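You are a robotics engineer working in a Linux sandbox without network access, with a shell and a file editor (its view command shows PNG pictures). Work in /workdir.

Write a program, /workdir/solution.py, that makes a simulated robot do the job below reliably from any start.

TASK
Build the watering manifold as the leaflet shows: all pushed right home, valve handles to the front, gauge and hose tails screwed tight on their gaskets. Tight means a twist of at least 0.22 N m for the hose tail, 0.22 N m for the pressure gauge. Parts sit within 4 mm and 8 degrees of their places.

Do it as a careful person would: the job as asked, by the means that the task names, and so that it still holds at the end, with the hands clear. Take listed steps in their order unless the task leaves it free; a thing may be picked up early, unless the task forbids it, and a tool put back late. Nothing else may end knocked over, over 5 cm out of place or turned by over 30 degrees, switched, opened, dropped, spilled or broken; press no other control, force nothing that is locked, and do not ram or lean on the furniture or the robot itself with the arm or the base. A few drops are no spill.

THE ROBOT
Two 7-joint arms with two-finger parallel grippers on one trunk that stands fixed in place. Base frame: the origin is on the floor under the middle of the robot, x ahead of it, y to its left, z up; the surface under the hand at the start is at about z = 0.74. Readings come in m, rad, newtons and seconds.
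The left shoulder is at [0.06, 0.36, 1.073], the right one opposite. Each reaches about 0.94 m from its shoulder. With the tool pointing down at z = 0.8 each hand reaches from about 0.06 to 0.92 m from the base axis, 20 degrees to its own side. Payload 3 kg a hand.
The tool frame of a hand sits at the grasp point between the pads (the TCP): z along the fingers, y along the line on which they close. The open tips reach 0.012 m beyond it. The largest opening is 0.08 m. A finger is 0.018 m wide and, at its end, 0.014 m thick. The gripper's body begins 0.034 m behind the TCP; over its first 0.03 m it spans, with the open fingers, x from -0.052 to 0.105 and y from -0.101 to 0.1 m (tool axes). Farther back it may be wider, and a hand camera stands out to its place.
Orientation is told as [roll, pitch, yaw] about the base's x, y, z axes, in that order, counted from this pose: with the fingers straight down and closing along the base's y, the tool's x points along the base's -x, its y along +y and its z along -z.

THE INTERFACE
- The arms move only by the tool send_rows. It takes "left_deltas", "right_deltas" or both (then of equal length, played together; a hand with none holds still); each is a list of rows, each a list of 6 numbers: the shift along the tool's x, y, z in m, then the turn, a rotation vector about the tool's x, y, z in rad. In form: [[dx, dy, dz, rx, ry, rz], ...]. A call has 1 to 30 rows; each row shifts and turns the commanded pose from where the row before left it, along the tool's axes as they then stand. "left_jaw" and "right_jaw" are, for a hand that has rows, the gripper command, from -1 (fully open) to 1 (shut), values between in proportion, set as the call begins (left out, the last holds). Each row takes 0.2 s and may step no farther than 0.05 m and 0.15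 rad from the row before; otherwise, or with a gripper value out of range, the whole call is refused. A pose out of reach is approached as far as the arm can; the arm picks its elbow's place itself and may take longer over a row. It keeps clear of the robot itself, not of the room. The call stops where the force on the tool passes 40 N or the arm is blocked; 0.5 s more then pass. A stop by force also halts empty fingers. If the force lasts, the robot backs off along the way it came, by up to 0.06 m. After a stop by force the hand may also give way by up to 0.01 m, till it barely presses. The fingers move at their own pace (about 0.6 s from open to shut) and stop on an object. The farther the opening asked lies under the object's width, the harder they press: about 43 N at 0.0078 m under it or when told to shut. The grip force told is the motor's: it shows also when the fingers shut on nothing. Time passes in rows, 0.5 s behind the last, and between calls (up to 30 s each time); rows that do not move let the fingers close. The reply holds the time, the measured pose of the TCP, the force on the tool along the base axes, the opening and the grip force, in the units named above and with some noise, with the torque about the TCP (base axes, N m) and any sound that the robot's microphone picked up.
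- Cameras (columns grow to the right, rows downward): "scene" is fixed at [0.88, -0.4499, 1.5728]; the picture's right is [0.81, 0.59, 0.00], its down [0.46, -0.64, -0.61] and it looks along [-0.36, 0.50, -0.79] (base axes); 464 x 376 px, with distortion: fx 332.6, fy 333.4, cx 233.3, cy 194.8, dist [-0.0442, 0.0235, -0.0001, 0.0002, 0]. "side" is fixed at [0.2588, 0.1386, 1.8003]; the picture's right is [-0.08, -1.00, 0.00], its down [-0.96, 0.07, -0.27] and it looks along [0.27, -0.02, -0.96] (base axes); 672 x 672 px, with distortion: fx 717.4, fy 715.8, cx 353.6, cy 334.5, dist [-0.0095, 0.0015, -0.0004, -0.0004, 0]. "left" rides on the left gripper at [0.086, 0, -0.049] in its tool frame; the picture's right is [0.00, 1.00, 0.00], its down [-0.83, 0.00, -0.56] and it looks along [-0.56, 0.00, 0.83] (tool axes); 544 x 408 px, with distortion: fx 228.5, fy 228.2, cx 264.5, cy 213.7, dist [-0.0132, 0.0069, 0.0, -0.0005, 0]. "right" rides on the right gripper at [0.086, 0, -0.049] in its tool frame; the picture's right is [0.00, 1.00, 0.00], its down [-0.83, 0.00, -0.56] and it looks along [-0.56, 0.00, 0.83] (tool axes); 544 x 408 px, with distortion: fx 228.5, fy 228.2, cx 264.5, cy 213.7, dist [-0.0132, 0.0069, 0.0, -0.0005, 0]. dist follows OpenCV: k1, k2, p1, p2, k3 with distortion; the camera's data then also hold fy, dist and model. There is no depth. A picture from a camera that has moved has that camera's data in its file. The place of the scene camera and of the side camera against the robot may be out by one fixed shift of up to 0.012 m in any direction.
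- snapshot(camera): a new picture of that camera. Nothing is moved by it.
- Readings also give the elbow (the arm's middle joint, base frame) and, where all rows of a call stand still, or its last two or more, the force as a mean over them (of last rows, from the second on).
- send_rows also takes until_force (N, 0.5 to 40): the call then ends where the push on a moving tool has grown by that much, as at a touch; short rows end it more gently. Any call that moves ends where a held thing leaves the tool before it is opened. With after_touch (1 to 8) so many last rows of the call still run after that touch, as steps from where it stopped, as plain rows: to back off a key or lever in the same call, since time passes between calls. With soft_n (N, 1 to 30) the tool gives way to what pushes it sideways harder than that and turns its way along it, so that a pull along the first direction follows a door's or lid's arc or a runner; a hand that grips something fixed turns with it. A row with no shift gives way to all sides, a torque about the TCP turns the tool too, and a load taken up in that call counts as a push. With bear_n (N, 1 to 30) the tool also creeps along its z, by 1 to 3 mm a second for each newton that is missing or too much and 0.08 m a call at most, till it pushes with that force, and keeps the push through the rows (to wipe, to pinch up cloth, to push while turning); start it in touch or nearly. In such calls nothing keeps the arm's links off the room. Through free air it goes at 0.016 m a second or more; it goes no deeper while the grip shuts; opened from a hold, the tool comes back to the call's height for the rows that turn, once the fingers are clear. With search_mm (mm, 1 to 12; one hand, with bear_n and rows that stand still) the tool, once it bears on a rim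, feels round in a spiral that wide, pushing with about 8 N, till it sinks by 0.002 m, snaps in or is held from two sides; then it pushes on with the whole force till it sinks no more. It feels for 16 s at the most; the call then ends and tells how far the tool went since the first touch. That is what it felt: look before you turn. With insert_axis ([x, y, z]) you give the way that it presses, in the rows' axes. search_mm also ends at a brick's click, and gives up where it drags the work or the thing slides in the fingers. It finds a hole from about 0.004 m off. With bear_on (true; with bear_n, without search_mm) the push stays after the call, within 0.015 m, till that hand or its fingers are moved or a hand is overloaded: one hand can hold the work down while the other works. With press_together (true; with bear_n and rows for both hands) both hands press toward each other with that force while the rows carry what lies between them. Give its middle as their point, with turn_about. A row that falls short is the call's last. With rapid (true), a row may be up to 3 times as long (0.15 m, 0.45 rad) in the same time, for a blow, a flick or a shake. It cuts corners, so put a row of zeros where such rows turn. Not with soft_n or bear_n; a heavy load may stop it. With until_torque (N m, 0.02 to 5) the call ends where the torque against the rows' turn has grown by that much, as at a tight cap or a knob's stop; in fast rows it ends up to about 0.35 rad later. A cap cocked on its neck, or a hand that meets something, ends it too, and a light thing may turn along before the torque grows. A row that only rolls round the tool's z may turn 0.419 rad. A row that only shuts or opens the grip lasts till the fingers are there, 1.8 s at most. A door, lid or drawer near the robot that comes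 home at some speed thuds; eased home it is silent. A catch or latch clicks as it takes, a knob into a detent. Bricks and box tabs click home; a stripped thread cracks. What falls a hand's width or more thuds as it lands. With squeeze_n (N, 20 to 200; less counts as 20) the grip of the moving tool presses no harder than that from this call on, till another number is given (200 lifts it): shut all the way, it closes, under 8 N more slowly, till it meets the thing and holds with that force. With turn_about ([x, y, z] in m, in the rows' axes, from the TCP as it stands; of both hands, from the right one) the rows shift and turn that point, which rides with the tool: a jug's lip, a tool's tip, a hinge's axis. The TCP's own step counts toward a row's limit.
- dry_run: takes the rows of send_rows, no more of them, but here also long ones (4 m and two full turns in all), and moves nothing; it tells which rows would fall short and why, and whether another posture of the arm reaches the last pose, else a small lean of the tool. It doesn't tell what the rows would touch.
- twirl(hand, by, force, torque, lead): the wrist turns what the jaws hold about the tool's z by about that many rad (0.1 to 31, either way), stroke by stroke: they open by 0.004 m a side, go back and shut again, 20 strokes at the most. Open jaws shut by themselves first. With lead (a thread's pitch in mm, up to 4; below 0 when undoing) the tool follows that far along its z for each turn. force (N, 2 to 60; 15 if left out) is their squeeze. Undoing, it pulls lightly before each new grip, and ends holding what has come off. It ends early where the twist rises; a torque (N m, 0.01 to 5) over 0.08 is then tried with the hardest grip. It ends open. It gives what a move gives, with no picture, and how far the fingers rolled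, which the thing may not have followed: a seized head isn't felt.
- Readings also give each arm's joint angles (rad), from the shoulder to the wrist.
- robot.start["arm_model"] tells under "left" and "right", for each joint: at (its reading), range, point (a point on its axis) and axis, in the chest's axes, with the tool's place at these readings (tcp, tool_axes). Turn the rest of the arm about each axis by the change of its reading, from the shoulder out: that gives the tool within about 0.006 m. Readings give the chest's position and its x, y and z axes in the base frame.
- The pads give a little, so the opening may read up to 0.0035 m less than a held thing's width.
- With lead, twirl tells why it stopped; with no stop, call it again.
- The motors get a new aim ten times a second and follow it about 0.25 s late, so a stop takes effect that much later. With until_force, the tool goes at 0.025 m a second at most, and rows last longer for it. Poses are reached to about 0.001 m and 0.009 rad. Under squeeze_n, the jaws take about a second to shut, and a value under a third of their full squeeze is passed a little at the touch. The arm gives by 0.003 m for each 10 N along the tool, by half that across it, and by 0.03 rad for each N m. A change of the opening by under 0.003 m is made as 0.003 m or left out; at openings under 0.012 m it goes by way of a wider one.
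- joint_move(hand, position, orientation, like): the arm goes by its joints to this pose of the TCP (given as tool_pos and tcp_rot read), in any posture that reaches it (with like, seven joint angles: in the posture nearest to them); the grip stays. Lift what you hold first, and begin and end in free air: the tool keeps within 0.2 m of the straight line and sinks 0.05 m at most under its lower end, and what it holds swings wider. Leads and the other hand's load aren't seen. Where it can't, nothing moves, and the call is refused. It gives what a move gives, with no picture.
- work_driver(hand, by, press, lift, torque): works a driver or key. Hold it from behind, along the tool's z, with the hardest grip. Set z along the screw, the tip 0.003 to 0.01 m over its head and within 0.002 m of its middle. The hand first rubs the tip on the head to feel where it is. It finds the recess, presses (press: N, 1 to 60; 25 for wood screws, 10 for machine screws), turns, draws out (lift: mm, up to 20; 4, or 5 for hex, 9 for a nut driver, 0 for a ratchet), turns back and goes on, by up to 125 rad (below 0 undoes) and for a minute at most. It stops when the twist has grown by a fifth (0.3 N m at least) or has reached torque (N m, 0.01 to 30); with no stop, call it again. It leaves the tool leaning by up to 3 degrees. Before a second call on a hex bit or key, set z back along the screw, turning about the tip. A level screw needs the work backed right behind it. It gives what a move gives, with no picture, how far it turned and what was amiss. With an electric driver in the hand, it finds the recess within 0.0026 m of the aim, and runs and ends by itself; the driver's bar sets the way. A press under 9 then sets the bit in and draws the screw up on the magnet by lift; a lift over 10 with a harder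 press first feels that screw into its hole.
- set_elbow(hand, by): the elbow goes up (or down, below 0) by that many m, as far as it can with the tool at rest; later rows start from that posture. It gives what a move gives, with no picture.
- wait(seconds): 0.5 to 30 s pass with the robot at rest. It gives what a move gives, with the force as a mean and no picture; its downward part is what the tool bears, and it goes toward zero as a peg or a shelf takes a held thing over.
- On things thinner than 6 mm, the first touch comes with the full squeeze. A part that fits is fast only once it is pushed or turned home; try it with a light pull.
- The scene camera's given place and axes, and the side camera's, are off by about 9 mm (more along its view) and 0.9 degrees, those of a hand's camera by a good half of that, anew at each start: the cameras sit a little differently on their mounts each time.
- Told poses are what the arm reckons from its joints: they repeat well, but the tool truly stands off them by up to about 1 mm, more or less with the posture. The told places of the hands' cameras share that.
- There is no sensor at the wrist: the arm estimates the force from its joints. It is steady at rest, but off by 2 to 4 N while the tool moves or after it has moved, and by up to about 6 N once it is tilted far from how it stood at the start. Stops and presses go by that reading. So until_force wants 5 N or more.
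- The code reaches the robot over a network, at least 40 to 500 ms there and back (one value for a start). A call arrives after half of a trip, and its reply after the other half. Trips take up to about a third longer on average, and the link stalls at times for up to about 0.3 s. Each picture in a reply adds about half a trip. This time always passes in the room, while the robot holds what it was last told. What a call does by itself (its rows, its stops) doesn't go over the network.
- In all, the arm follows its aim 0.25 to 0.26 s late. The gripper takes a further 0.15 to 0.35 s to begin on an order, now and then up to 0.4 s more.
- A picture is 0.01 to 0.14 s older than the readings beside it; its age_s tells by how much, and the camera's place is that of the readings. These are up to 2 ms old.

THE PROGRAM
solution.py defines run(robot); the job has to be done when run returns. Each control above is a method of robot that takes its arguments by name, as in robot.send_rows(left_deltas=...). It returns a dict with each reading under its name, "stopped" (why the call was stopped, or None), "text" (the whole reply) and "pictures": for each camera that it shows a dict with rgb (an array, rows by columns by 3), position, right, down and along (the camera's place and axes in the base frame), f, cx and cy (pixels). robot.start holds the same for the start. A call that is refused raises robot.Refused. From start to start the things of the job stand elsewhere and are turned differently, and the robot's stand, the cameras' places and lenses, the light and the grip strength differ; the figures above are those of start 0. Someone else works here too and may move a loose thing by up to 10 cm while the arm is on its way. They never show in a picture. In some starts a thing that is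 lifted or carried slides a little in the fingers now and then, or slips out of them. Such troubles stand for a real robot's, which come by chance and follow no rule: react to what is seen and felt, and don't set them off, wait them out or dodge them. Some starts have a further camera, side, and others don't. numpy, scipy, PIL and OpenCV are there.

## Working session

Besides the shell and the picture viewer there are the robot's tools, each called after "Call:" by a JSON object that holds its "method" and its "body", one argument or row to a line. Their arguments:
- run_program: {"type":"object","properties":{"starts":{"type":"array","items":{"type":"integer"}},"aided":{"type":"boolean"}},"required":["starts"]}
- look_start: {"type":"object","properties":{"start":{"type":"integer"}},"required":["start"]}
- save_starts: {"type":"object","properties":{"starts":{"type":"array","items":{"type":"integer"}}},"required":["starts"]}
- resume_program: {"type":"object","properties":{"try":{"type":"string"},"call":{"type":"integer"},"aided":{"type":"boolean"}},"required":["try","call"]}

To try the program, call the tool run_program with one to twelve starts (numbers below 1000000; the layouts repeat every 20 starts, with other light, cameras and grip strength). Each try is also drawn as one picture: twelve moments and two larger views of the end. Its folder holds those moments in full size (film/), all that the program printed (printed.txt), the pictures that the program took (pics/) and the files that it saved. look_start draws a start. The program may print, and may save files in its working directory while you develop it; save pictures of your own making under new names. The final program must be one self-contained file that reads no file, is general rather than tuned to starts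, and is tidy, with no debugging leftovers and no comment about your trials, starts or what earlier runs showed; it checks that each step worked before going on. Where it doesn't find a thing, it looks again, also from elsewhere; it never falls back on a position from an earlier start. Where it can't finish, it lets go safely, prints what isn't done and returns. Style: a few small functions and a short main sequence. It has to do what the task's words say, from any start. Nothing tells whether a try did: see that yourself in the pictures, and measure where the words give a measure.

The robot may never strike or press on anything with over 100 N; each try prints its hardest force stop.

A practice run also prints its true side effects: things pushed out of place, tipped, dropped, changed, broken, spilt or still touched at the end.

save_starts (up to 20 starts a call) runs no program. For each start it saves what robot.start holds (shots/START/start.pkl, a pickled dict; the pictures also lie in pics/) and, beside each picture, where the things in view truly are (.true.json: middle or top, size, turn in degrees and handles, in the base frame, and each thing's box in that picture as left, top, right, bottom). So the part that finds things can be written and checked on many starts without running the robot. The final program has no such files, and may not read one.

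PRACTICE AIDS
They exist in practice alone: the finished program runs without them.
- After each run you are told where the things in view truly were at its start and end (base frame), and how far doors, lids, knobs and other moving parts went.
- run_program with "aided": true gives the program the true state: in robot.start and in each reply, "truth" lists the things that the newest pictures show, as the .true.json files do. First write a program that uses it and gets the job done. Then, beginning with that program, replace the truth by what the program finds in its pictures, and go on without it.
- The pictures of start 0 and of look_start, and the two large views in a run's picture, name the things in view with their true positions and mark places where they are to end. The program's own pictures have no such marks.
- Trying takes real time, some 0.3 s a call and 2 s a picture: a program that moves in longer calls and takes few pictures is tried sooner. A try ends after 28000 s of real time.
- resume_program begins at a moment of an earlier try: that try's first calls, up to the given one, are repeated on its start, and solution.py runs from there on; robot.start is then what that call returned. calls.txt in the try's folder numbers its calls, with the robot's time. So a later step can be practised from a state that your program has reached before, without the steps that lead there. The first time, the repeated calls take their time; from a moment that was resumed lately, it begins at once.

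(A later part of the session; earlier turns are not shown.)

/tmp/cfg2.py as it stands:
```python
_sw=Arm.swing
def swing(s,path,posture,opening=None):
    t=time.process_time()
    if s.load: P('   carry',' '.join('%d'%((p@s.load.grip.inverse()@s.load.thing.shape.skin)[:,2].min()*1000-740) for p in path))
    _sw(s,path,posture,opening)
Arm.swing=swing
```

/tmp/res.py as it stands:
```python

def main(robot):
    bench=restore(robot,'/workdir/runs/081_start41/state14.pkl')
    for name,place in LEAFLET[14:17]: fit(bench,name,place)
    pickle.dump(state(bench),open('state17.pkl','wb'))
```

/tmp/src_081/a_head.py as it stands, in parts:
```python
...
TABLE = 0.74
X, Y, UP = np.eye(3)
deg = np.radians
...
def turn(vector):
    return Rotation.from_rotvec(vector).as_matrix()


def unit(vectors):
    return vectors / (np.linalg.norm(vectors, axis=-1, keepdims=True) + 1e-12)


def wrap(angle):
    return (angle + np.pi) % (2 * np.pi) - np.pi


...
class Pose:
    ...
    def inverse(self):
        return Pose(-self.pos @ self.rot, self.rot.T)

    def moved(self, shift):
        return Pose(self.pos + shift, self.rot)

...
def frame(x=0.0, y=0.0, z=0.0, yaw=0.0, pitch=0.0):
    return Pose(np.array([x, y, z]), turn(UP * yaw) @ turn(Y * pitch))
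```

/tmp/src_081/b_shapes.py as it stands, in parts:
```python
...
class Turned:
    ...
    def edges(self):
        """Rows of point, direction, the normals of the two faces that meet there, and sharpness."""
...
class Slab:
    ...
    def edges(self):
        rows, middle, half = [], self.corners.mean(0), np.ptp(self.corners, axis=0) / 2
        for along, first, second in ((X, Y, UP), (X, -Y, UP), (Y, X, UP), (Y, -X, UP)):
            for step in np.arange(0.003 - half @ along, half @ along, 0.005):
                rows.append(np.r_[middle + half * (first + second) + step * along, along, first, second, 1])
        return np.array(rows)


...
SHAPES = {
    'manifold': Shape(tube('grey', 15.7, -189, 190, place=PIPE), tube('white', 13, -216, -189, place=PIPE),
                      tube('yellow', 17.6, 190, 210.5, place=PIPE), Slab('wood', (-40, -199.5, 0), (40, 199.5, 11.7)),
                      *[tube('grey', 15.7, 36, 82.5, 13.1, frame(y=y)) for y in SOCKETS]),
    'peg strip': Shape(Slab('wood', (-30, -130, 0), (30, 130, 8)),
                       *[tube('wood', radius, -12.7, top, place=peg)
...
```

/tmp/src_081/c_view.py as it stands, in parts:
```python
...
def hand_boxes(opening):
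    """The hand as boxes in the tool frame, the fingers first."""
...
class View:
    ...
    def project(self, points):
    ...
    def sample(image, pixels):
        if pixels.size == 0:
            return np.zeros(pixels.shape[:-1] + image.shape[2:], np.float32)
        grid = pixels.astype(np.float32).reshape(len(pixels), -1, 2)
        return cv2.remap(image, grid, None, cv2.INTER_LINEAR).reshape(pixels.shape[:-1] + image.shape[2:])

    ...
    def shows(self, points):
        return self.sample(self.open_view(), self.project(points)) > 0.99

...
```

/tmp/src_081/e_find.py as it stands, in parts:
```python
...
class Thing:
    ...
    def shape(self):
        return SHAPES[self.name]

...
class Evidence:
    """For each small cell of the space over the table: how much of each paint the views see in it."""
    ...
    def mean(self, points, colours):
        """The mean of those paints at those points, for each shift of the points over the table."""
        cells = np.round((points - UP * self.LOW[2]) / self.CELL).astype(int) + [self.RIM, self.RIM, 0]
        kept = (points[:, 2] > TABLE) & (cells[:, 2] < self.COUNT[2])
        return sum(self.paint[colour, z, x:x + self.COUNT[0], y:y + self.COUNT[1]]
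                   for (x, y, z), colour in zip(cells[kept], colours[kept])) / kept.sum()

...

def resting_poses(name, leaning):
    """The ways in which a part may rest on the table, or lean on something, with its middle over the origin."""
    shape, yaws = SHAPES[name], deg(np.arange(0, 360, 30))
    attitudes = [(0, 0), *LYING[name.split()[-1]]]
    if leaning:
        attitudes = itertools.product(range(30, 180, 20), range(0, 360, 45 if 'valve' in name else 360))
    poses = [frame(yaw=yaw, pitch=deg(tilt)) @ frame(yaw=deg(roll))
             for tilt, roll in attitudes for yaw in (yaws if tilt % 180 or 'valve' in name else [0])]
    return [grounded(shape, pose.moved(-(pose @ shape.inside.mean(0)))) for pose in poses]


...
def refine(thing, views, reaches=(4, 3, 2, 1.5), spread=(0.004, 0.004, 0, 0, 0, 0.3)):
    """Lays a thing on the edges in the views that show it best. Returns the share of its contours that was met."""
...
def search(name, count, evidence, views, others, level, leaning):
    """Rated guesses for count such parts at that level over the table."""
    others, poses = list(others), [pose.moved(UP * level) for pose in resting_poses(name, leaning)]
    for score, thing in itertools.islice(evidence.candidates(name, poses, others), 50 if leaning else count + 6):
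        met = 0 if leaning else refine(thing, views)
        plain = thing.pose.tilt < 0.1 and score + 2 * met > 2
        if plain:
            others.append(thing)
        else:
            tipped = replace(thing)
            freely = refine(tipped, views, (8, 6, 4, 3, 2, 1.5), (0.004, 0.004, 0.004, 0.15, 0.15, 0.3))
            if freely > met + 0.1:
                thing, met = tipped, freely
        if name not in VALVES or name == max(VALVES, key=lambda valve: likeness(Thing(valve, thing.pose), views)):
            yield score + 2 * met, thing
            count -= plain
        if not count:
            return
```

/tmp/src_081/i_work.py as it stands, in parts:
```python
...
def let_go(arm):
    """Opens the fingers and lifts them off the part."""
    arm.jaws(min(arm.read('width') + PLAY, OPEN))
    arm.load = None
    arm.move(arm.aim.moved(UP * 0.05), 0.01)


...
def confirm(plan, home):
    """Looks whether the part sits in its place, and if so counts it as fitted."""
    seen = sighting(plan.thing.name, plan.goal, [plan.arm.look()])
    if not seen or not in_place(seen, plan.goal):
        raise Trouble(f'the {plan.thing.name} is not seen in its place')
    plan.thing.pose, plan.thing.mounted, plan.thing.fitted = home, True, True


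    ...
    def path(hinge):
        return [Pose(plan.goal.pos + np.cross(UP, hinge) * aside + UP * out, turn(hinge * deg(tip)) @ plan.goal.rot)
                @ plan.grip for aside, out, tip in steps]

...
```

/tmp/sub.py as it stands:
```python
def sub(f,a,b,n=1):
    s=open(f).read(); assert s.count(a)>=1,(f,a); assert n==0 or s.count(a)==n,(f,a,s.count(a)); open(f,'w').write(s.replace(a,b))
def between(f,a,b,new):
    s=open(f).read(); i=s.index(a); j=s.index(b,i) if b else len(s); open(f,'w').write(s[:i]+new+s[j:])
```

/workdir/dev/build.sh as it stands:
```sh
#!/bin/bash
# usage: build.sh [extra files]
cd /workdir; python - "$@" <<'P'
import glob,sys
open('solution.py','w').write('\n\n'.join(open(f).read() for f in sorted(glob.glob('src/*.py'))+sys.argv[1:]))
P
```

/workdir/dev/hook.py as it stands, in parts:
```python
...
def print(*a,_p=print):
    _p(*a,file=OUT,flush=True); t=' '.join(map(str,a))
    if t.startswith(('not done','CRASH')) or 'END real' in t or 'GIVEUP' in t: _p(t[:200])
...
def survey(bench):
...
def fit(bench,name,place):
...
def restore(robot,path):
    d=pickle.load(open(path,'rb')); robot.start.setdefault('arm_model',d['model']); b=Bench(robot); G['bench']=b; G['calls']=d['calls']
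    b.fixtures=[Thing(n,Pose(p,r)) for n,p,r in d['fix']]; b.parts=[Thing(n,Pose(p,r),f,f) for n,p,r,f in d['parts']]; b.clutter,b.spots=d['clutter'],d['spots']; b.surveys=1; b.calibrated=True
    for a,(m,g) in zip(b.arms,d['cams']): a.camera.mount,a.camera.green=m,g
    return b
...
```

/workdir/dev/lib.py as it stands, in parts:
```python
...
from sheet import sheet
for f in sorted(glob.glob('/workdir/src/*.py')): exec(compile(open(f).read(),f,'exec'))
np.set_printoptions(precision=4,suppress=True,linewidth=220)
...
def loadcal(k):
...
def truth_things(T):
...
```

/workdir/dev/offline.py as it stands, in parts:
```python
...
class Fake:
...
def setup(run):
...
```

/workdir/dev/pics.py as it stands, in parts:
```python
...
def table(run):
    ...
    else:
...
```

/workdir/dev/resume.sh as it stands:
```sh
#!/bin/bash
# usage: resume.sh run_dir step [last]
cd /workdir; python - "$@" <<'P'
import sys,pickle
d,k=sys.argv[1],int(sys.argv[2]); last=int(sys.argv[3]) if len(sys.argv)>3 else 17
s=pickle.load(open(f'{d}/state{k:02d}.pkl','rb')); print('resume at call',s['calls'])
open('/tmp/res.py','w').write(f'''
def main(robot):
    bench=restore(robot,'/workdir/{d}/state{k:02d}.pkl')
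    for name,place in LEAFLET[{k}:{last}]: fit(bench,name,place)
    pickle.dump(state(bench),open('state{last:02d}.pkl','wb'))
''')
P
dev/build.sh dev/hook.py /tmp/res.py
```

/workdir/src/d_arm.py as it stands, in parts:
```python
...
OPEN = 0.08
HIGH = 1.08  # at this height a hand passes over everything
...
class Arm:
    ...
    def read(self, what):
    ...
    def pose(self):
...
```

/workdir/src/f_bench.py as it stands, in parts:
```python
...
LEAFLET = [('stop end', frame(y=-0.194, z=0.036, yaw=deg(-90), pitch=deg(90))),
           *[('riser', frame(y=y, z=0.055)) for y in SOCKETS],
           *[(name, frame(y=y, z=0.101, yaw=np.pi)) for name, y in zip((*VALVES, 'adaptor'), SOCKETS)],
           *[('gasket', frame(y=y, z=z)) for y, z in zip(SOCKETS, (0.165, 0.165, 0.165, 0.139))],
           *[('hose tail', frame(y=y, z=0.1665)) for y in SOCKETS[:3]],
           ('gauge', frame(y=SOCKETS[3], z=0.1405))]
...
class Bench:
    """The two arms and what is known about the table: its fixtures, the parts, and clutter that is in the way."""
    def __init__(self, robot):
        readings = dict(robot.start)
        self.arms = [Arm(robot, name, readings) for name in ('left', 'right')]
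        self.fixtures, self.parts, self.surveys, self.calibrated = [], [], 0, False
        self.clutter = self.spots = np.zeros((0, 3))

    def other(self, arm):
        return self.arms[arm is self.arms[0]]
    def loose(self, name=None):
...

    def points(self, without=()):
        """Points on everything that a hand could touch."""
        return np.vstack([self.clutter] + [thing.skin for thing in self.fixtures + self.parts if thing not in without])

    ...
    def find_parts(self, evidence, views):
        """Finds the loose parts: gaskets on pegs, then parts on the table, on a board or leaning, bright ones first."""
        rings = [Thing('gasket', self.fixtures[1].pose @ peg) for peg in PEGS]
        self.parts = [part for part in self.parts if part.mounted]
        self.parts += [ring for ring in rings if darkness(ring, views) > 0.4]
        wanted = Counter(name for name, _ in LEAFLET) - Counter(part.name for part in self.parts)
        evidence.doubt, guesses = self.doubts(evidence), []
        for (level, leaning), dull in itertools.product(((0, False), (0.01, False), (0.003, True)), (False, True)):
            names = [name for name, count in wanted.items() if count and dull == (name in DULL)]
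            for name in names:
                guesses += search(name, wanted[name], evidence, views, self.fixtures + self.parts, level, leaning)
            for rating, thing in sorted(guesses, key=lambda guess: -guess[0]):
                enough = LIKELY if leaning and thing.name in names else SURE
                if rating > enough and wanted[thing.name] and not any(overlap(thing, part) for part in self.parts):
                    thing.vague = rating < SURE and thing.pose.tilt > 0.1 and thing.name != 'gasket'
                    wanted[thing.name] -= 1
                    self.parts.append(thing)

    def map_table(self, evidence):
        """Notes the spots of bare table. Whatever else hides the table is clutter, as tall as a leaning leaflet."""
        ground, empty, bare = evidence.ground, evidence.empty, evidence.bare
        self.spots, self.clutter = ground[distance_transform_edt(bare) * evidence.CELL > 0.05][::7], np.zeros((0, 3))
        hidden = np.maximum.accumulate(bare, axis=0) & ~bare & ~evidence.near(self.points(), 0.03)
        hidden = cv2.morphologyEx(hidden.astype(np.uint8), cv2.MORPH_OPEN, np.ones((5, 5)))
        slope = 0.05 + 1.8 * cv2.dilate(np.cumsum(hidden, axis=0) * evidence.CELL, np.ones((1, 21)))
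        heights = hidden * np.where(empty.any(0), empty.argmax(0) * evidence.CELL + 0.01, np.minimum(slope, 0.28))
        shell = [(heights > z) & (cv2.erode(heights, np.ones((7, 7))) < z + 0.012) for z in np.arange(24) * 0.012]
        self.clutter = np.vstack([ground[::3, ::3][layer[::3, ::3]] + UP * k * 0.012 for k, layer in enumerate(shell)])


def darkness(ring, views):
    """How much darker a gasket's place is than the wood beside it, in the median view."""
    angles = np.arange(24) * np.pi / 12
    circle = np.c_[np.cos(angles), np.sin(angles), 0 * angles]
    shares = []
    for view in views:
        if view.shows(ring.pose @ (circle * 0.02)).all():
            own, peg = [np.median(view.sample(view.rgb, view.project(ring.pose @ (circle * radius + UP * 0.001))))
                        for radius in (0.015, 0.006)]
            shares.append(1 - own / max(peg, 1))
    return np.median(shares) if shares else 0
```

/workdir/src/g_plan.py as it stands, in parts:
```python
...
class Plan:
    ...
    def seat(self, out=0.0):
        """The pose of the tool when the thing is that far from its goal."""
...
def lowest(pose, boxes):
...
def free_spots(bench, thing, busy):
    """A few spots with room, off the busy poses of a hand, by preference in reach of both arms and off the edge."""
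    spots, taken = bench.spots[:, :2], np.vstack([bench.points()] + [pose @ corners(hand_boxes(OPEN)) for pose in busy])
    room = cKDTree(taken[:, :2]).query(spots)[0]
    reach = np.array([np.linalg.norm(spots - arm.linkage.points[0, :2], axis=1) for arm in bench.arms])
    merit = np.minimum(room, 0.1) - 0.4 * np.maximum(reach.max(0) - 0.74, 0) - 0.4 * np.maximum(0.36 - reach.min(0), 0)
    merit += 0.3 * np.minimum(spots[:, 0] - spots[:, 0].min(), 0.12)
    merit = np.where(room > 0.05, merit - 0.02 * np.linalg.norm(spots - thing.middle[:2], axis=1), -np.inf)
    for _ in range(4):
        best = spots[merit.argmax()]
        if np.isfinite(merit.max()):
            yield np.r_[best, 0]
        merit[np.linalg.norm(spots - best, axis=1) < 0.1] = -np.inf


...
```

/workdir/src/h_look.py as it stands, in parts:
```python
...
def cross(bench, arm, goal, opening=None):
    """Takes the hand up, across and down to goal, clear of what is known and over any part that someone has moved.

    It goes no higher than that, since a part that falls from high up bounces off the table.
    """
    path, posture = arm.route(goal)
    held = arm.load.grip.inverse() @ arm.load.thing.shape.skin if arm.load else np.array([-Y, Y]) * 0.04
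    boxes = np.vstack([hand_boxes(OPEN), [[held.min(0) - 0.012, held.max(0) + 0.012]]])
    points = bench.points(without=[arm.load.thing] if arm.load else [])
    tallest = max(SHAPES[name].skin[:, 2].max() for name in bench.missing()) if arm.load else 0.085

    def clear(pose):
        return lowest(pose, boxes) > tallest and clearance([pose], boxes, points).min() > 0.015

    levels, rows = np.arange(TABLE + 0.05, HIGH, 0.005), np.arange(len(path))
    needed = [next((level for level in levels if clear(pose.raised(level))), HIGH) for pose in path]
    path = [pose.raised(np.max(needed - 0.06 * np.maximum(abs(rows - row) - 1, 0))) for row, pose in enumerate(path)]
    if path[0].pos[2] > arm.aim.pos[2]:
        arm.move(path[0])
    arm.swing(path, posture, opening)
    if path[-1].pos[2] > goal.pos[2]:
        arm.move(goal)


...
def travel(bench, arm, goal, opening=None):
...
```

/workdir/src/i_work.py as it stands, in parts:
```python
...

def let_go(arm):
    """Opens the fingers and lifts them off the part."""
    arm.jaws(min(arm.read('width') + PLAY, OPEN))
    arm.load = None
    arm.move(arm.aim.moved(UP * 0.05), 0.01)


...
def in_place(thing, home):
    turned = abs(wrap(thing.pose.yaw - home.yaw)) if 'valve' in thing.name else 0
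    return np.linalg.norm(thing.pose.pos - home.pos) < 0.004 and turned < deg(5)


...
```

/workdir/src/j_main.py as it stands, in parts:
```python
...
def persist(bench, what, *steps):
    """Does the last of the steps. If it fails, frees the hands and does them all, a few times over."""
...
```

View /workdir/v/a.png

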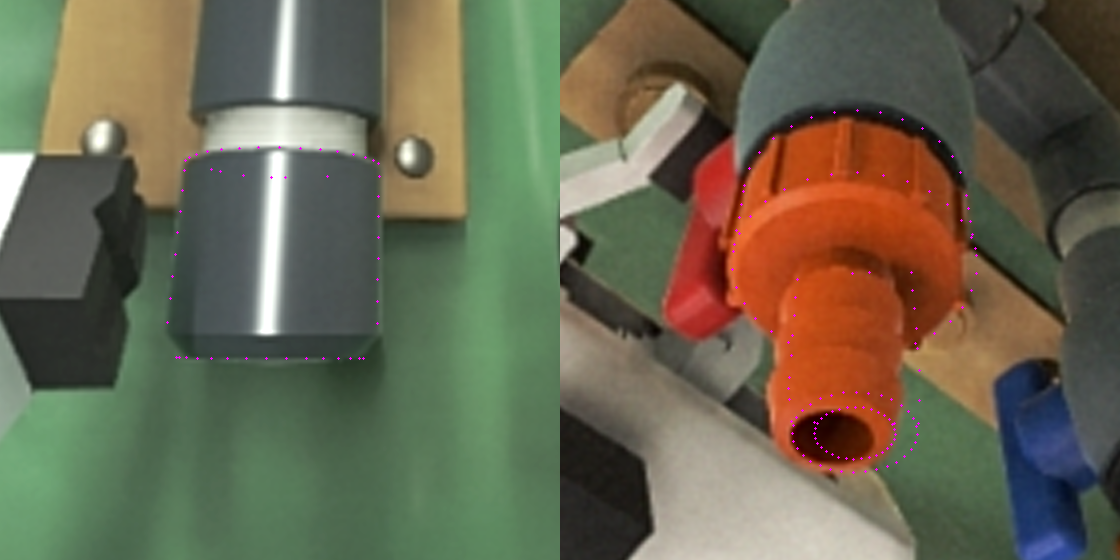

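```bash
cd /workdir; rm -rf /tmp/src_087; cp -r src /tmp/src_087; python - <<'P'
import sys; sys.path.insert(0,'/tmp')
from sub import sub,between
import os; os.chdir('/workdir/src')
between('f_bench.py','\n\ndef darkness(',None,'')
sub('f_bench.py',"if darkness(ring, views) > 0.4]","if np.median(contrasts(ring.pose, views) or [1]) < 0.6]")
sub('f_bench.py','''    def points(self, without=()):''','''    def inland(self, points):
        """How far the points are from the table's near edge."""
        return points[..., 0] - self.edge

    def points(self, without=()):''')
sub('f_bench.py','''        self.clutter = self.spots = np.zeros((0, 3))
''','''        self.clutter = self.spots = np.zeros((0, 3))
        self.edge = 0.0
''')
sub('f_bench.py','''        ground, empty, bare = evidence.ground, evidence.empty, evidence.bare
''','''        ground, empty, bare = evidence.ground, evidence.empty, evidence.bare
        self.edge = np.median(ground[bare.argmax(0), 0, 0])
''')
sub('g_plan.py',"merit += 0.3 * np.minimum(spots[:, 0] - spots[:, 0].min(), 0.12)","merit += 0.3 * np.minimum(bench.inland(spots), 0.17)")
sub('e_find.py','''def resting_poses(''','''def contrasts(face, views):
    """For each view that shows a round face: how bright its rim is against its middle."""
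    circle, ratios = np.array([turn(UP * angle) @ X for angle in deg(np.arange(0, 360, 15))]), []
    for view in views:
        if view.shows(face @ (circle * 0.02)).all() and unit(view.pose.pos - face.pos) @ face.axis > 0.4:
            rim, middle = [np.median(view.sample(view.rgb, view.project(face @ (circle * radius + UP * 0.001))))
                           for radius in (0.015, 0.006)]
            ratios.append(rim / max(middle, 1))
    return ratios


def right_way_round(cap, views):
    """That pose of the stop end, or the reverse: its ends have the same outline, but its mouth is dark within."""
    def darkness(pose):
        return np.sum(np.sign(np.subtract(contrasts(pose @ frame(z=length), views), 1.35)))

    length = SHAPES['stop end'].edges[:, 2].max()
    return min(cap, cap @ frame(z=length, pitch=np.pi), key=darkness)


def resting_poses(''')
sub('e_find.py','''        met = 0 if leaning else refine(thing, views)
''','''        if name == 'stop end':
            thing.pose = right_way_round(thing.pose, views)
        met = 0 if leaning else refine(thing, views)
''')
between('h_look.py','    """Takes the hand up, across and down to goal, clear','    path, posture','''    """Takes the hand up, across and down to goal, clear of what is known and over any part that someone has moved.

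    It goes no higher than that, and close to the edge it keeps a load just over the table: a part that falls bounces.
    """
''')
sub('h_look.py','''    boxes = np.vstack([hand_boxes(OPEN), [[held.min(0) - 0.012, held.max(0) + 0.012]]])
''','''    width = arm.read('width') + 0.01 if arm.load else OPEN
    boxes = np.vstack([hand_boxes(width), [[held.min(0) - 0.012, held.max(0) + 0.012]]])
''')
sub('h_look.py','''        return lowest(pose, boxes) > tallest and''','''        floor = 0.018 if arm.load and bench.inland(pose.pos) < 0.2 else tallest
        return lowest(pose, boxes) > floor and''')
sub('h_look.py',"np.arange(TABLE + 0.05, HIGH, 0.005)","np.arange(TABLE + 0.04, HIGH, 0.005)")
sub('i_work.py','''    turned = abs(wrap(thing.pose.yaw - home.yaw)) if 'valve' in thing.name else 0
    return np.linalg.norm(thing.pose.pos - home.pos) < 0.004 and turned < deg(5)
''','''    """Whether it is seen right down on its stem, and a valve with its handle to the front."""
    off = home.inverse() @ thing.pose
    turned = 'valve' in thing.name and abs(off.yaw) > deg(5)
    return abs(off.pos[2]) < 0.004 and np.hypot(*off.pos[:2]) < 0.006 and not turned
''')
sub('i_work.py','''        let_go(arm)
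        confirm(plan, home)''','''    travel(bench, arm, plan.seat(0.05))
    confirm(plan, home)''')
P
awk 'length>120' src/*.py; tail -5 src/f_bench.py; grep -n "wrap(" src/*.py | cut -c1-90
sed -i "s/b.surveys=1; b.calibrated=True/b.surveys=1; b.calibrated=True; b.edge=b.spots[:,0].min()-0.05/" dev/hook.py
cat > /tmp/t_find.py <<'P'
exec(open('/workdir/dev/offline.py').read())
for run,spans in (('087_start44',((0,20),(31,41),(47,57))),('087_start49',((0,20),(24,34),(61,71))),('087_start42',((0,20),)),('087_start48',((0,20),))):
  b,V=setup(run)
  for lo,hi in spans:
    views=[v() for v in V[lo:hi]]; ev=Evidence(views); b.parts=[]
    if lo==61: b.parts=[Thing(n,b.fixtures[0].pose@p,True,True) for n,p in LEAFLET[:2]]
    b.find_parts(ev,views); b.map_table(ev)
    print(run,lo,len(b.parts),'edge %.3f %.3f'%(b.edge,b.spots[:,0].min()-0.05),[(p.name,p.middle.round(3),int(np.degrees(p.pose.tilt)),p.vague) for p in b.loose() if p.name=='stop end' or p.pose.tilt>0.03 and abs(np.degrees(p.pose.tilt)-112)>0.1])
P
python /tmp/t_find.py
```

```text
        hidden = cv2.morphologyEx(hidden.astype(np.uint8), cv2.MORPH_OPEN, np.ones((5, 5)))
        slope = 0.05 + 1.8 * cv2.dilate(np.cumsum(hidden, axis=0) * evidence.CELL, np.ones((1, 21)))
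        heights = hidden * np.where(empty.any(0), empty.argmax(0) * evidence.CELL + 0.01, np.minimum(slope, 0.28))
        shell = [(heights > z) & (cv2.erode(heights, np.ones((7, 7))) < z + 0.012) for z in np.arange(24) * 0.012]
        self.clutter = np.vstack([ground[::3, ::3][layer[::3, ::3]] + UP * k * 0.012 for k, layer in enumerate(shell)])
src/a_head.py:31:def wrap(angle):
src/d_arm.py:61:            angles = wrap(angles + step / np.maximum(np.abs(step).max(1, k
087_start44 0 17 edge 0.320 0.318 [('stop end', array([0.729, 0.031, 0.756]), 8, True)]
087_start44 31 17 edge 0.320 0.318 [('stop end', array([ 0.579, -0.145,  0.75 ]), 180, np.False_)]
087_start44 47 17 edge 0.320 0.318 [('stop end', array([ 0.618, -0.154,  0.757]), 0, np.False_)]
087_start49 0 17 edge 0.368 0.366 [('stop end', array([ 0.755, -0.096,  0.757]), 0, np.False_)]
087_start49 24 17 edge 0.368 0.366 [('gauge', array([ 0.541, -0.156,  0.756]), 180, np.False_), ('stop end', array([ 0.753, -0.096,  0.757]), 0, np.False_)]
087_start49 61 16 edge 0.368 0.366 [('gauge', array([ 0.541, -0.156,  0.756]), 179, np.False_)]
cal 0.76639134
cal 0.7737254
087_start42 0 17 edge 0.272 0.266 [('stop end', array([ 0.647, -0.09 ,  0.758]), 9, np.False_)]
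cal 0.76598275
cal 0.7831708
087_start48 0 17 edge 0.220 0.218 [('stop end', array([ 0.36 , -0.141,  0.757]), 0, np.False_)]
```

```bash
cd /workdir; python - <<'P'
import sys; sys.path.insert(0,'/tmp')
from sub import sub,between
import os; os.chdir('/workdir/src')
sub('e_find.py','''                thing, met = tipped, freely
''','''                thing, met = tipped, freely
            if name == 'stop end' and thing.pose.tilt < 0.2:  # it is too squat for so slight a tilt to be told
                thing.pose = frame(*thing.middle - thing.shape.inside.mean(0))
''')
P
cat > /tmp/t_find2.py <<'P'
exec(open('/workdir/dev/offline.py').read())
for k in map(int,sys.argv[1:]):
    V,cams,T,M,S=loadcal(k); b=Bench(Fake()); b.fixtures=[M,S]; ev=Evidence(V); b.find_parts(ev,V); b.map_table(ev)
    t=[x for x in truth_things(T) if x.name=='stop end'][0]; c=b.loose('stop end')
    print(k,len(b.parts),'edge %.3f'%(M.pose.pos[0]-b.edge),[(((p.pose.pos-t.pose.pos)*1000).round(1),int(np.degrees(p.pose.tilt)),bool(p.vague)) for p in c],[(p.name,int(np.degrees(p.pose.tilt))) for p in b.loose() if p.pose.tilt>0.03 and abs(np.degrees(p.pose.tilt)-112)>0.1],flush=True)
P
(python /tmp/t_find2.py 0 1 2 3 4 5 6 7 8 9 > /tmp/o1 2>&1 &  python /tmp/t_find2.py 10 11 12 13 14 15 16 17 18 19 > /tmp/o2 2>&1; wait); cat /tmp/o1 /tmp/o2 | cut -c1-150
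```

```text
0 17 edge 0.298 [(array([0.5, 0. , 0. ]), 0, False)] []
1 17 edge 0.302 [(array([ 0.6, -0. ,  0. ]), 0, False)] []
2 17 edge 0.297 [(array([ 0.2, -0.9,  0. ]), 0, False)] []
3 17 edge 0.299 [(array([-0.4, -0.9,  0. ]), 0, False)] []
4 17 edge 0.300 [(array([-0.2, -0.1,  0. ]), 0, False)] []
5 17 edge 0.299 [(array([-0.5, -0.6,  0. ]), 0, False)] []
6 17 edge 0.298 [(array([-0.1,  0.2,  0. ]), 0, False)] []
7 17 edge 0.296 [(array([-0. ,  0.6,  0. ]), 0, False)] []
8 17 edge 0.298 [(array([ 0. , -1.3,  0. ]), 0, False)] []
9 17 edge 0.301 [(array([-0.7,  1.3, -0.4]), 0, False)] []
10 17 edge 0.300 [(array([ 0.6, -1.3,  0. ]), 0, False)] []
11 17 edge 0.299 [(array([ 0.5, -1.1,  0. ]), 0, False)] []
12 17 edge 0.300 [(array([-0.1, -0.7,  0. ]), 0, False)] []
13 17 edge 0.296 [(array([ 0.5, -0.7,  0. ]), 0, False)] []
14 17 edge 0.296 [(array([0.3, 0.5, 0. ]), 0, False)] []
15 17 edge 0.298 [(array([ 0.6, -1.4,  0. ]), 0, False)] []
16 17 edge 0.300 [(array([ 1.8, -0.5,  0. ]), 0, False)] []
17 17 edge 0.296 [(array([-0.7, -0.4,  0. ]), 0, False)] [('hose tail', 112)]
18 17 edge 0.299 [(array([-0.9,  0.6,  0. ]), 0, False)] []
19 17 edge 0.298 [(array([ 0.4, -0.3,  0. ]), 0, False)] []
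```

```bash
cd /workdir; dev/resume.sh runs/081_start41 14 15; dev/build.sh dev/hook.py /tmp/cfg2.py /tmp/res.py
```

```text
resume at call 595
```

Call:
{"method": "resume_program", "body": {
  "try": "081_start41",
  "call": 595,
  "aided": true
}}

```text
start 41: the program ran to its end; ended at 1277 s after 81 calls; force stops 0; side effects: none; picture: runs/088_start41/film.png
truly, at the start (base frame, m): white riser middle [0.579, 0.435, 0.775], turned 105.0 degrees; red outlet valve middle [0.803, 0.438, 0.778], turned -119.0 degrees; black gasket middle [0.554, 0.276, 0.761], turned -90.0 degrees; white riser middle [0.756, 0.289, 0.775], turned -179.0 degrees; blue outlet valve middle [0.592, 0.489, 0.778], turned 92.0 degrees; black gasket middle [0.554, 0.211, 0.761], turned -90.0 degrees; white riser middle [0.412, 0.27, 0.775], turned -59.0 degrees; yellow outlet valve middle [0.458, 0.36, 0.778], turned 144.0 degrees; black gasket middle [0.554, 0.146, 0.761], turned -90.0 degrees; white riser middle [0.539, 0.358, 0.775], turned -54.0 degrees; threaded adaptor middle [0.569, -0.05, 0.765], turned -144.0 degrees; black gasket middle [0.555, 0.081, 0.761], turned -90.0 degrees; grey stop end middle [0.458, -0.097, 0.754], turned 175.0 degrees; hose tail middle [0.464, 0.116, 0.761], turned -121.0 degrees; hose tail middle [0.467, 0.042, 0.754], turned -85.0 degrees; hose tail middle [0.564, -0.121, 0.754], turned 31.0 degrees
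truly, at the end (base frame, m): white riser middle [0.668, 0.008, 0.83], turned 30.0 degrees; red outlet valve middle [0.657, 0.292, 0.879], turned -90.0 degrees; black gasket middle [0.668, 0.293, 0.905], turned -75.0 degrees; white riser middle [0.668, 0.198, 0.83], turned -166.0 degrees; blue outlet valve middle [0.657, 0.198, 0.879], turned -91.0 degrees; black gasket middle [0.668, 0.102, 0.905], turned -135.0 degrees; white riser middle [0.668, 0.102, 0.83], turned -90.0 degrees; yellow outlet valve middle [0.657, 0.103, 0.879], turned -92.0 degrees; black gasket middle [0.667, 0.007, 0.879], turned -90.0 degrees; white riser middle [0.668, 0.293, 0.83], turned -75.0 degrees; threaded adaptor middle [0.668, 0.007, 0.866], turned -129.0 degrees; black gasket middle [0.668, 0.197, 0.905], turned -105.0 degrees; grey stop end middle [0.668, -0.059, 0.776], turned 0.0 degrees; hose tail middle [0.668, 0.292, 0.928], turned -32.0 degrees; hose tail middle [0.668, 0.197, 0.928], turned 115.0 degrees; hose tail middle [0.564, -0.121, 0.754], turned 31.0 degrees
1277 #676 END real 386
```

```bash
cd /workdir; grep -E "carry|tilts|fitting|left the tool|SHORT|joint_move|confirm|CRASH" runs/088_start41/full.txt | sed -E 's/ +/ /g' | cut -c1-170; cat > /tmp/first.py <<'P'
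def main(robot):
    bench=Bench(robot); G['bench']=bench; persist(bench,'finding the parts',lambda:survey(bench))
    for name,place in LEAFLET[:10]: fit(bench,name,place)
P
dev/build.sh dev/hook.py /tmp/cfg2.py /tmp/first.py
```

```text
1025 #595 shift_aside hose tail left tilt 112>25 cost 1.8 tilts 54 31 yaws -85 -55 [465.3 62.4 762.5] -> [ 502.7 -231.6 748.1]
1050 #606 carry 57 57 56 55 54 53 52 51 46 40 40 40 45 45 46 46 47
1059 #611 set_on hose tail left tilt 0>0 cost 0.5 tilts 0 0 yaws -55 -45 [ 502.7 -231.6 740. ] -> [667.8 197.6 906.5]
1072 #621 carry 31 66 65 65 105 120 175 180 200 205 205 205 205 206 206
1114 #650 screw_on hose tail left tilt 0>0 cost 0.6 tilts 0 0 yaws -45 -45 [668. 197.8 914.2] -> [667.8 197.6 906.5]
1269 #672 joint_move right [ 329.9 -560.3 1079.9] F [-0.7, -0.5, -1.3] w 0.0356 
1277 #676 v7 confirm hose tail SEEN met 0.72 like 0.94 d [0.2 0.4 0.4] [ 0.7 0.2 -0. ] true [0.668, 0.197, 0.928] y115 t0
```

Call:
{"method": "run_program", "body": {
  "starts": [49],
  "aided": true
}}

```text
start 49: the program ran to its end; ended at 478 s after 292 calls; force stops 0; side effects: none; picture: runs/089_start49/film.png
truly, at the start (base frame, m): white riser middle [0.414, 0.254, 0.775], turned 121.0 degrees; red outlet valve middle [0.769, 0.279, 0.778], turned -11.0 degrees; black gasket middle [0.55, 0.134, 0.761], turned -86.0 degrees; white riser middle [0.807, 0.143, 0.775], turned -34.0 degrees; blue outlet valve middle [0.658, 0.263, 0.778], turned -79.0 degrees; black gasket middle [0.555, 0.07, 0.761], turned -86.0 degrees; white riser middle [0.483, -0.121, 0.775], turned 133.0 degrees; yellow outlet valve middle [0.553, 0.228, 0.778], turned -75.0 degrees; black gasket middle [0.56, 0.005, 0.761], turned -86.0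 degrees; white riser middle [0.756, 0.069, 0.775], turned 116.0 degrees; threaded adaptor middle [0.521, -0.218, 0.765], turned -87.0 degrees; black gasket middle [0.565, -0.06, 0.761], turned -86.0 degrees; grey stop end middle [0.754, -0.097, 0.754], turned -64.0 degrees; hose tail middle [0.572, -0.152, 0.761], turned -129.0 degrees; hose tail middle [0.418, -0.068, 0.761], turned -90.0 degrees; hose tail middle [0.535, -0.294, 0.761], turned -127.0 degrees
truly, at the end (base frame, m): white riser middle [0.668, 0.048, 0.83], turned 90.0 degrees; red outlet valve middle [0.657, 0.142, 0.879], turned -90.0 degrees; black gasket middle [0.668, 0.142, 0.905], turned -105.0 degrees; white riser middle [0.668, -0.048, 0.83], turned -30.0 degrees; blue outlet valve middle [0.657, 0.048, 0.879], turned -89.0 degrees; black gasket middle [0.555, 0.07, 0.761], turned -86.0 degrees; white riser middle [0.668, 0.142, 0.83], turned 150.0 degrees; yellow outlet valve middle [0.657, -0.048, 0.879], turned -91.0 degrees; black gasket middle [0.56, 0.005, 0.761], turned -86.0 degrees; white riser middle [0.668, -0.143, 0.83], turned 87.0 degrees; threaded adaptor middle [0.668, -0.143, 0.866], turned -56.0 degrees; black gasket middle [0.565, -0.06, 0.761], turned -86.0 degrees; grey stop end middle [0.668, -0.209, 0.776], turned 0.0 degrees; hose tail middle [0.572, -0.152, 0.761], turned -129.0 degrees; hose tail middle [0.418, -0.068, 0.761], turned -90.0 degrees; hose tail middle [0.535, -0.294, 0.761], turned -127.0 degrees
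 478 #292 END real 535
```

```bash
cd /workdir; grep -E "carry|tilts|fitting|left the tool|SHORT|joint_move|survey|CRASH" runs/089_start49/full.txt | sed -E 's/ +/ /g' | cut -c1-170
```

```text
 73 #43 survey 17 [] v10
 73 #43 shift_aside gauge right tilt 0>0 cost 0.8 tilts 0 0 yaws 15 15 [ 639.7 -271. 740. ] -> [ 420. -287.9 741. ]
 108 #52 carry 89 89 89 89 79 79 44 34
 116 #57 push_on stop end right tilt 0>89 cost 2.4 tilts 27 63 yaws 135 -63 [753.6 -96.1 740.2] -> [ 667.5 -194.5 776. ]
 131 #67 carry 108 107 107 111 110 110 110 110 110 110 109 119 124 125 125 125 121 121 122 123 128 133 134 134 135 125 121 121 117 113 113 113 113 108
 160 #79 push_on riser right tilt 0>0 cost 0.3 tilts 0 0 yaws 29 45 [ 484.5 -122.8 740. ] -> [667.3 142. 795. ]
 174 #88 carry 37 52 92 92 102 112 112 112 112 112 112
 190 #99 push_on riser right tilt 0>0 cost 0.3 tilts 0 0 yaws 59 30 [413.4 253.5 740. ] -> [667.3 47. 795. ]
 201 #107 carry 36 96 96 96 96 96 91 106 111 111 111
 220 #121 push_on riser left tilt 0>0 cost 0.3 tilts 0 0 yaws -30 -29 [806.3 143. 740. ] -> [667.4 -48. 795. ]
 239 #130 carry 91 101 101 101 96 111 111 111
 257 #144 push_on riser left tilt 0>0 cost 0.4 tilts 0 0 yaws -15 -44 [755.8 68.7 740. ] -> [ 667.4 -143. 795. ]
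 267 #152 carry 92 92 152 152 152 152 152 112
 281 #161 push_on red valve left tilt 0>0 cost 0.5 tilts 0 0 yaws 48 -29 [770.1 288.8 740. ] -> [667.3 142. 841. ]
 294 #169 carry 89 89 104 104 104 104 154 154 154 154 154 154 154 154
 310 #179 push_on blue valve left tilt 0>0 cost 0.7 tilts 0 0 yaws 40 30 [667.6 264.7 740. ] -> [667.3 47. 841. ]
 323 #188 carry 190 205 205 205 205 205 205 155
 342 #203 push_on yellow valve left tilt 0>0 cost 0.4 tilts 0 0 yaws -15 -29 [563.1 229.9 740. ] -> [667.4 -48. 841. ]
 354 #212 carry 135 195 205 205 205 205 205 205 205 205
 369 #221 push_on adaptor right tilt 0>0 cost 0.3 tilts 0 0 yaws 15 45 [ 520.8 -219.3 740. ] -> [ 667.4 -143. 841. ]
 389 #232 carry 71 71 96 156 156 156 156
 410 #248 lay_gasket gasket left tilt 0>0 cost 1.7 tilts 0 0 yaws -25 -44 [549.7 134. 760.7] -> [667.3 142. 905. ]
 439 #266 carry 193 208 207 208 208
```

```bash
cd /workdir; dev/build.sh; rm -rf /tmp/src_090; cp -r src /tmp/src_090; cp solution.py /tmp/solution_090.py; python -c "import solution"; wc -l solution.py
```

```text
1629 solution.py
```

Call:
{"method": "run_program", "body": {
  "starts": [50,51,52,53]
}}

```text
start 50: the program ran to its end; ended at 2036 s after 852 calls; force stops 0; side effects: none; picture: runs/090_start50/film.png
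truly, at the start (base frame, m): white riser middle [0.51, 0.355, 0.775], turned -138.0 degrees; red outlet valve middle [0.638, 0.21, 0.778], turned -90.0 degrees; black gasket middle [0.448, 0.088, 0.761], turned -90.0 degrees; white riser middle [0.316, 0.051, 0.775], turned 47.0 degrees; blue outlet valve middle [0.532, 0.284, 0.778], turned -71.0 degrees; black gasket middle [0.448, 0.023, 0.761], turned -90.0 degrees; white riser middle [0.639, 0.033, 0.775], turned 38.0 degrees; yellow outlet valve middle [0.51, 0.205, 0.778], turned -95.0 degrees; black gasket middle [0.447, -0.042, 0.761], turned -90.0 degrees; white riser middle [0.322, -0.047, 0.775], turned -164.0 degrees; threaded adaptor middle [0.53, -0.323, 0.765], turned -98.0 degrees; black gasket middle [0.447, -0.107, 0.761], turned -90.0 degrees; grey stop end middle [0.672, -0.312, 0.754], turned 65.0 degrees; hose tail middle [0.435, -0.24, 0.761], turned -77.0 degrees; hose tail middle [0.347, -0.148, 0.761], turned -77.0 degrees; hose tail middle [0.468, -0.361, 0.761], turned -65.0 degrees
truly, at the end (base frame, m): white riser middle [0.568, -0.193, 0.83], turned 156.0 degrees; red outlet valve middle [0.557, 0.092, 0.879], turned -91.0 degrees; black gasket middle [0.568, 0.092, 0.905], turned -106.0 degrees; white riser middle [0.568, -0.098, 0.83], turned 15.0 degrees; blue outlet valve middle [0.557, -0.003, 0.879], turned -91.0 degrees; black gasket middle [0.568, -0.192, 0.879], turned -100.0 degrees; white riser middle [0.568, 0.092, 0.83], turned 58.0 degrees; yellow outlet valve middle [0.557, -0.097, 0.879], turned -91.0 degrees; black gasket middle [0.568, -0.098, 0.905], turned -105.0 degrees; white riser middle [0.568, -0.003, 0.83], turned -135.0 degrees; threaded adaptor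 middle [0.568, -0.193, 0.866], turned -74.0 degrees; black gasket middle [0.568, -0.002, 0.905], turned -102.0 degrees; grey stop end middle [0.568, -0.259, 0.776], turned 0.0 degrees; hose tail middle [0.568, -0.003, 0.928], turned -76.0 degrees; hose tail middle [0.568, -0.098, 0.928], turned -77.0 degrees; hose tail middle [0.568, 0.092, 0.928], turned -21.0 degrees
fitting the stop end: the stop end is not where it was
fitting the yellow valve: the part has slipped out of the left hand
fitting the adaptor: nothing can be shifted to make room

start 51: the program ran to its end; ended at 2548 s after 1021 calls; force stops 0; side effects: none; picture: runs/090_start51/film.png
truly, at the start (base frame, m): white riser middle [0.644, 0.507, 0.775], turned 143.0 degrees; red outlet valve middle [0.713, 0.335, 0.778], turned -74.0 degrees; black gasket middle [0.5, 0.184, 0.761], turned -89.0 degrees; white riser middle [0.522, 0.523, 0.775], turned 165.0 degrees; blue outlet valve middle [0.509, 0.429, 0.778], turned -18.0 degrees; black gasket middle [0.502, 0.119, 0.761], turned -89.0 degrees; white riser middle [0.679, 0.137, 0.775], turned -122.0 degrees; yellow outlet valve middle [0.408, 0.281, 0.778], turned -87.0 degrees; black gasket middle [0.503, 0.054, 0.761], turned -89.0 degrees; white riser middle [0.45, -0.099, 0.775], turned 156.0 degrees; threaded adaptor middle [0.46, -0.199, 0.765], turned 44.0 degrees; black gasket middle [0.505, -0.011, 0.761], turned -89.0 degrees; grey stop end middle [0.66, -0.239, 0.754], turned 148.0 degrees; hose tail middle [0.426, 0.09, 0.754], turned 21.0 degrees; hose tail middle [0.537, -0.087, 0.754], turned -2.0 degrees; hose tail middle [0.374, -0.056, 0.761], turned -127.0 degrees
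truly, at the end (base frame, m): white riser middle [0.618, 0.242, 0.83], turned 105.0 degrees; red outlet valve middle [0.607, 0.242, 0.879], turned -90.0 degrees; black gasket middle [0.617, -0.043, 0.879], turned -90.0 degrees; white riser middle [0.618, 0.052, 0.83], turned 120.0 degrees; blue outlet valve middle [0.607, 0.147, 0.879], turned -90.0 degrees; black gasket middle [0.618, 0.241, 0.905], turned -94.0 degrees; white riser middle [0.618, -0.043, 0.83], turned 178.0 degrees; yellow outlet valve middle [0.607, 0.052, 0.879], turned -90.0 degrees; black gasket middle [0.617, 0.052, 0.905], turned -106.0 degrees; white riser middle [0.618, 0.147, 0.83], turned 165.0 degrees; threaded adaptor middle [0.618, -0.043, 0.866], turned 58.0 degrees; black gasket middle [0.617, 0.147, 0.905], turned -78.0 degrees; grey stop end middle [0.618, -0.108, 0.776], turned 0.0 degrees; hose tail middle [0.618, 0.052, 0.928], turned -48.0 degrees; hose tail middle [0.618, 0.147, 0.928], turned 153.0 degrees; hose tail middle [0.618, 0.242, 0.928], turned -129.0 degrees
fitting the stop end: the stop end is not seen in its place
fitting the yellow valve: the part has slipped out of the right hand
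fitting the adaptor: the adaptor is not where it was
fitting the hose tail: the hose tail is not where it was
fitting the hose tail: the hose tail is not seen where it should be
fitting the hose tail: the hose tail is not seen where it should be

start 52: the program ran to its end; ended at 1979 s after 788 calls; force stops 0; side effects: none; picture: runs/090_start52/film.png
truly, at the start (base frame, m): white riser middle [0.494, 0.079, 0.775], turned 136.0 degrees; red outlet valve middle [0.813, 0.254, 0.778], turned -55.0 degrees; black gasket middle [0.557, 0.077, 0.761], turned -90.0 degrees; white riser middle [0.417, 0.18, 0.775], turned -84.0 degrees; blue outlet valve middle [0.708, 0.247, 0.778], turned -86.0 degrees; black gasket middle [0.558, 0.012, 0.761], turned -90.0 degrees; white riser middle [0.747, -0.104, 0.775], turned 93.0 degrees; yellow outlet valve middle [0.532, 0.213, 0.778], turned 28.0 degrees; black gasket middle [0.558, -0.053, 0.761], turned -90.0 degrees; white riser middle [0.781, 0.129, 0.775], turned -33.0 degrees; threaded adaptor middle [0.574, -0.241, 0.765], turned -3.0 degrees; black gasket middle [0.558, -0.118, 0.761], turned -90.0 degrees; grey stop end middle [0.64, -0.402, 0.754], turned 131.0 degrees; hose tail middle [0.446, -0.064, 0.761], turned -116.0 degrees; hose tail middle [0.44, -0.136, 0.761], turned -107.0 degrees; hose tail middle [0.494, -0.225, 0.754], turned -144.0 degrees
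truly, at the end (base frame, m): white riser middle [0.668, 0.142, 0.83], turned 149.0 degrees; red outlet valve middle [0.657, 0.142, 0.879], turned -91.0 degrees; black gasket middle [0.668, -0.143, 0.879], turned -110.0 degrees; white riser middle [0.668, -0.048, 0.83], turned -120.0 degrees; blue outlet valve middle [0.657, 0.047, 0.879], turned -91.0 degrees; black gasket middle [0.667, 0.142, 0.905], turned -107.0 degrees; white riser middle [0.668, 0.047, 0.83], turned 90.0 degrees; yellow outlet valve middle [0.657, -0.048, 0.879], turned -91.0 degrees; black gasket middle [0.667, -0.048, 0.905], turned -111.0 degrees; white riser middle [0.668, -0.143, 0.83], turned -61.0 degrees; threaded adaptor middle [0.668, -0.143, 0.866], turned 13.0 degrees; black gasket middle [0.667, 0.047, 0.905], turned -117.0 degrees; grey stop end middle [0.668, -0.209, 0.776], turned 180.0 degrees; hose tail middle [0.668, 0.142, 0.928], turned -119.0 degrees; hose tail middle [0.668, 0.047, 0.928], turned -78.0 degrees; hose tail middle [0.668, -0.048, 0.928], turned 61.0 degrees
fitting the hose tail: nothing can be shifted to make room
fitting the hose tail: nothing can be shifted to make room
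fitting the gauge: nothing can be shifted to make room

start 53: the program ran to its end; ended at 2147 s after 929 calls; force stops 0; side effects: none; picture: runs/090_start53/film.png
truly, at the start (base frame, m): white riser middle [0.323, 0.193, 0.775], turned -66.0 degrees; red outlet valve middle [0.617, 0.327, 0.778], turned 158.0 degrees; black gasket middle [0.438, 0.149, 0.761], turned -88.0 degrees; white riser middle [0.347, 0.106, 0.775], turned -89.0 degrees; blue outlet valve middle [0.574, 0.406, 0.778], turned 93.0 degrees; black gasket middle [0.441, 0.084, 0.761], turned -88.0 degrees; white riser middle [0.405, 0.334, 0.775], turned 27.0 degrees; yellow outlet valve middle [0.455, 0.253, 0.778], turned -94.0 degrees; black gasket middle [0.443, 0.019, 0.761], turned -88.0 degrees; white riser middle [0.376, -0.196, 0.775], turned 93.0 degrees; threaded adaptor middle [0.756, -0.163, 0.765], turned -160.0 degrees; black gasket middle [0.445, -0.046, 0.761], turned -88.0 degrees; grey stop end middle [0.504, -0.326, 0.754], turned -51.0 degrees; hose tail middle [0.37, 0.02, 0.754], turned 57.0 degrees; hose tail middle [0.369, -0.084, 0.761], turned -67.0 degrees; hose tail middle [0.484, -0.195, 0.761], turned -113.0 degrees
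truly, at the end (base frame, m): white riser middle [0.568, -0.093, 0.83], turned -93.0 degrees; red outlet valve middle [0.557, 0.192, 0.879], turned -90.0 degrees; black gasket middle [0.567, 0.192, 0.905], turned -105.0 degrees; white riser middle [0.568, 0.097, 0.83], turned -105.0 degrees; blue outlet valve middle [0.557, 0.097, 0.879], turned -91.0 degrees; black gasket middle [0.568, 0.002, 0.905], turned -105.0 degrees; white riser middle [0.568, 0.002, 0.83], turned 0.0 degrees; yellow outlet valve middle [0.557, 0.002, 0.879], turned -90.0 degrees; black gasket middle [0.567, 0.097, 0.905], turned -76.0 degrees; white riser middle [0.568, 0.192, 0.83], turned 135.0 degrees; threaded adaptor middle [0.568, -0.093, 0.866], turned -156.0 degrees; black gasket middle [0.568, -0.093, 0.879], turned -132.0 degrees; grey stop end middle [0.568, -0.158, 0.776], turned 0.0 degrees; hose tail middle [0.568, 0.002, 0.928], turned 67.0 degrees; hose tail middle [0.568, 0.097, 0.928], turned -67.0 degrees; hose tail middle [0.568, 0.192, 0.928], turned -82.0 degrees
fitting the red valve: the blue valve is not where it was
fitting the gasket: the gasket could not be held lightly
```

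```bash
cd /workdir; cat > dev/ends.py <<'P'
import sys,glob,cv2,numpy as np
sys.path.insert(0,'/workdir/dev')
from pics import table
rows=[]
for d in sorted(glob.glob(f'/workdir/runs/{sys.argv[1]}_start*')):
    run=d.split('/')[-1]; a=cv2.imread(table(run)[-1][2]); b=cv2.imread(sorted(glob.glob(d+'/film/*.png'))[-1])
    a=cv2.resize(a,(480,360)); b=cv2.resize(b,(576,360))[:,48:528].copy(); cv2.putText(a,run,(5,20),0,0.7,(0,255,255),2); rows.append(np.vstack([a,b]))
cv2.imwrite('/workdir/v/a.png',np.hstack(rows))
P
python dev/ends.py 090
```

```text
(no output)
```

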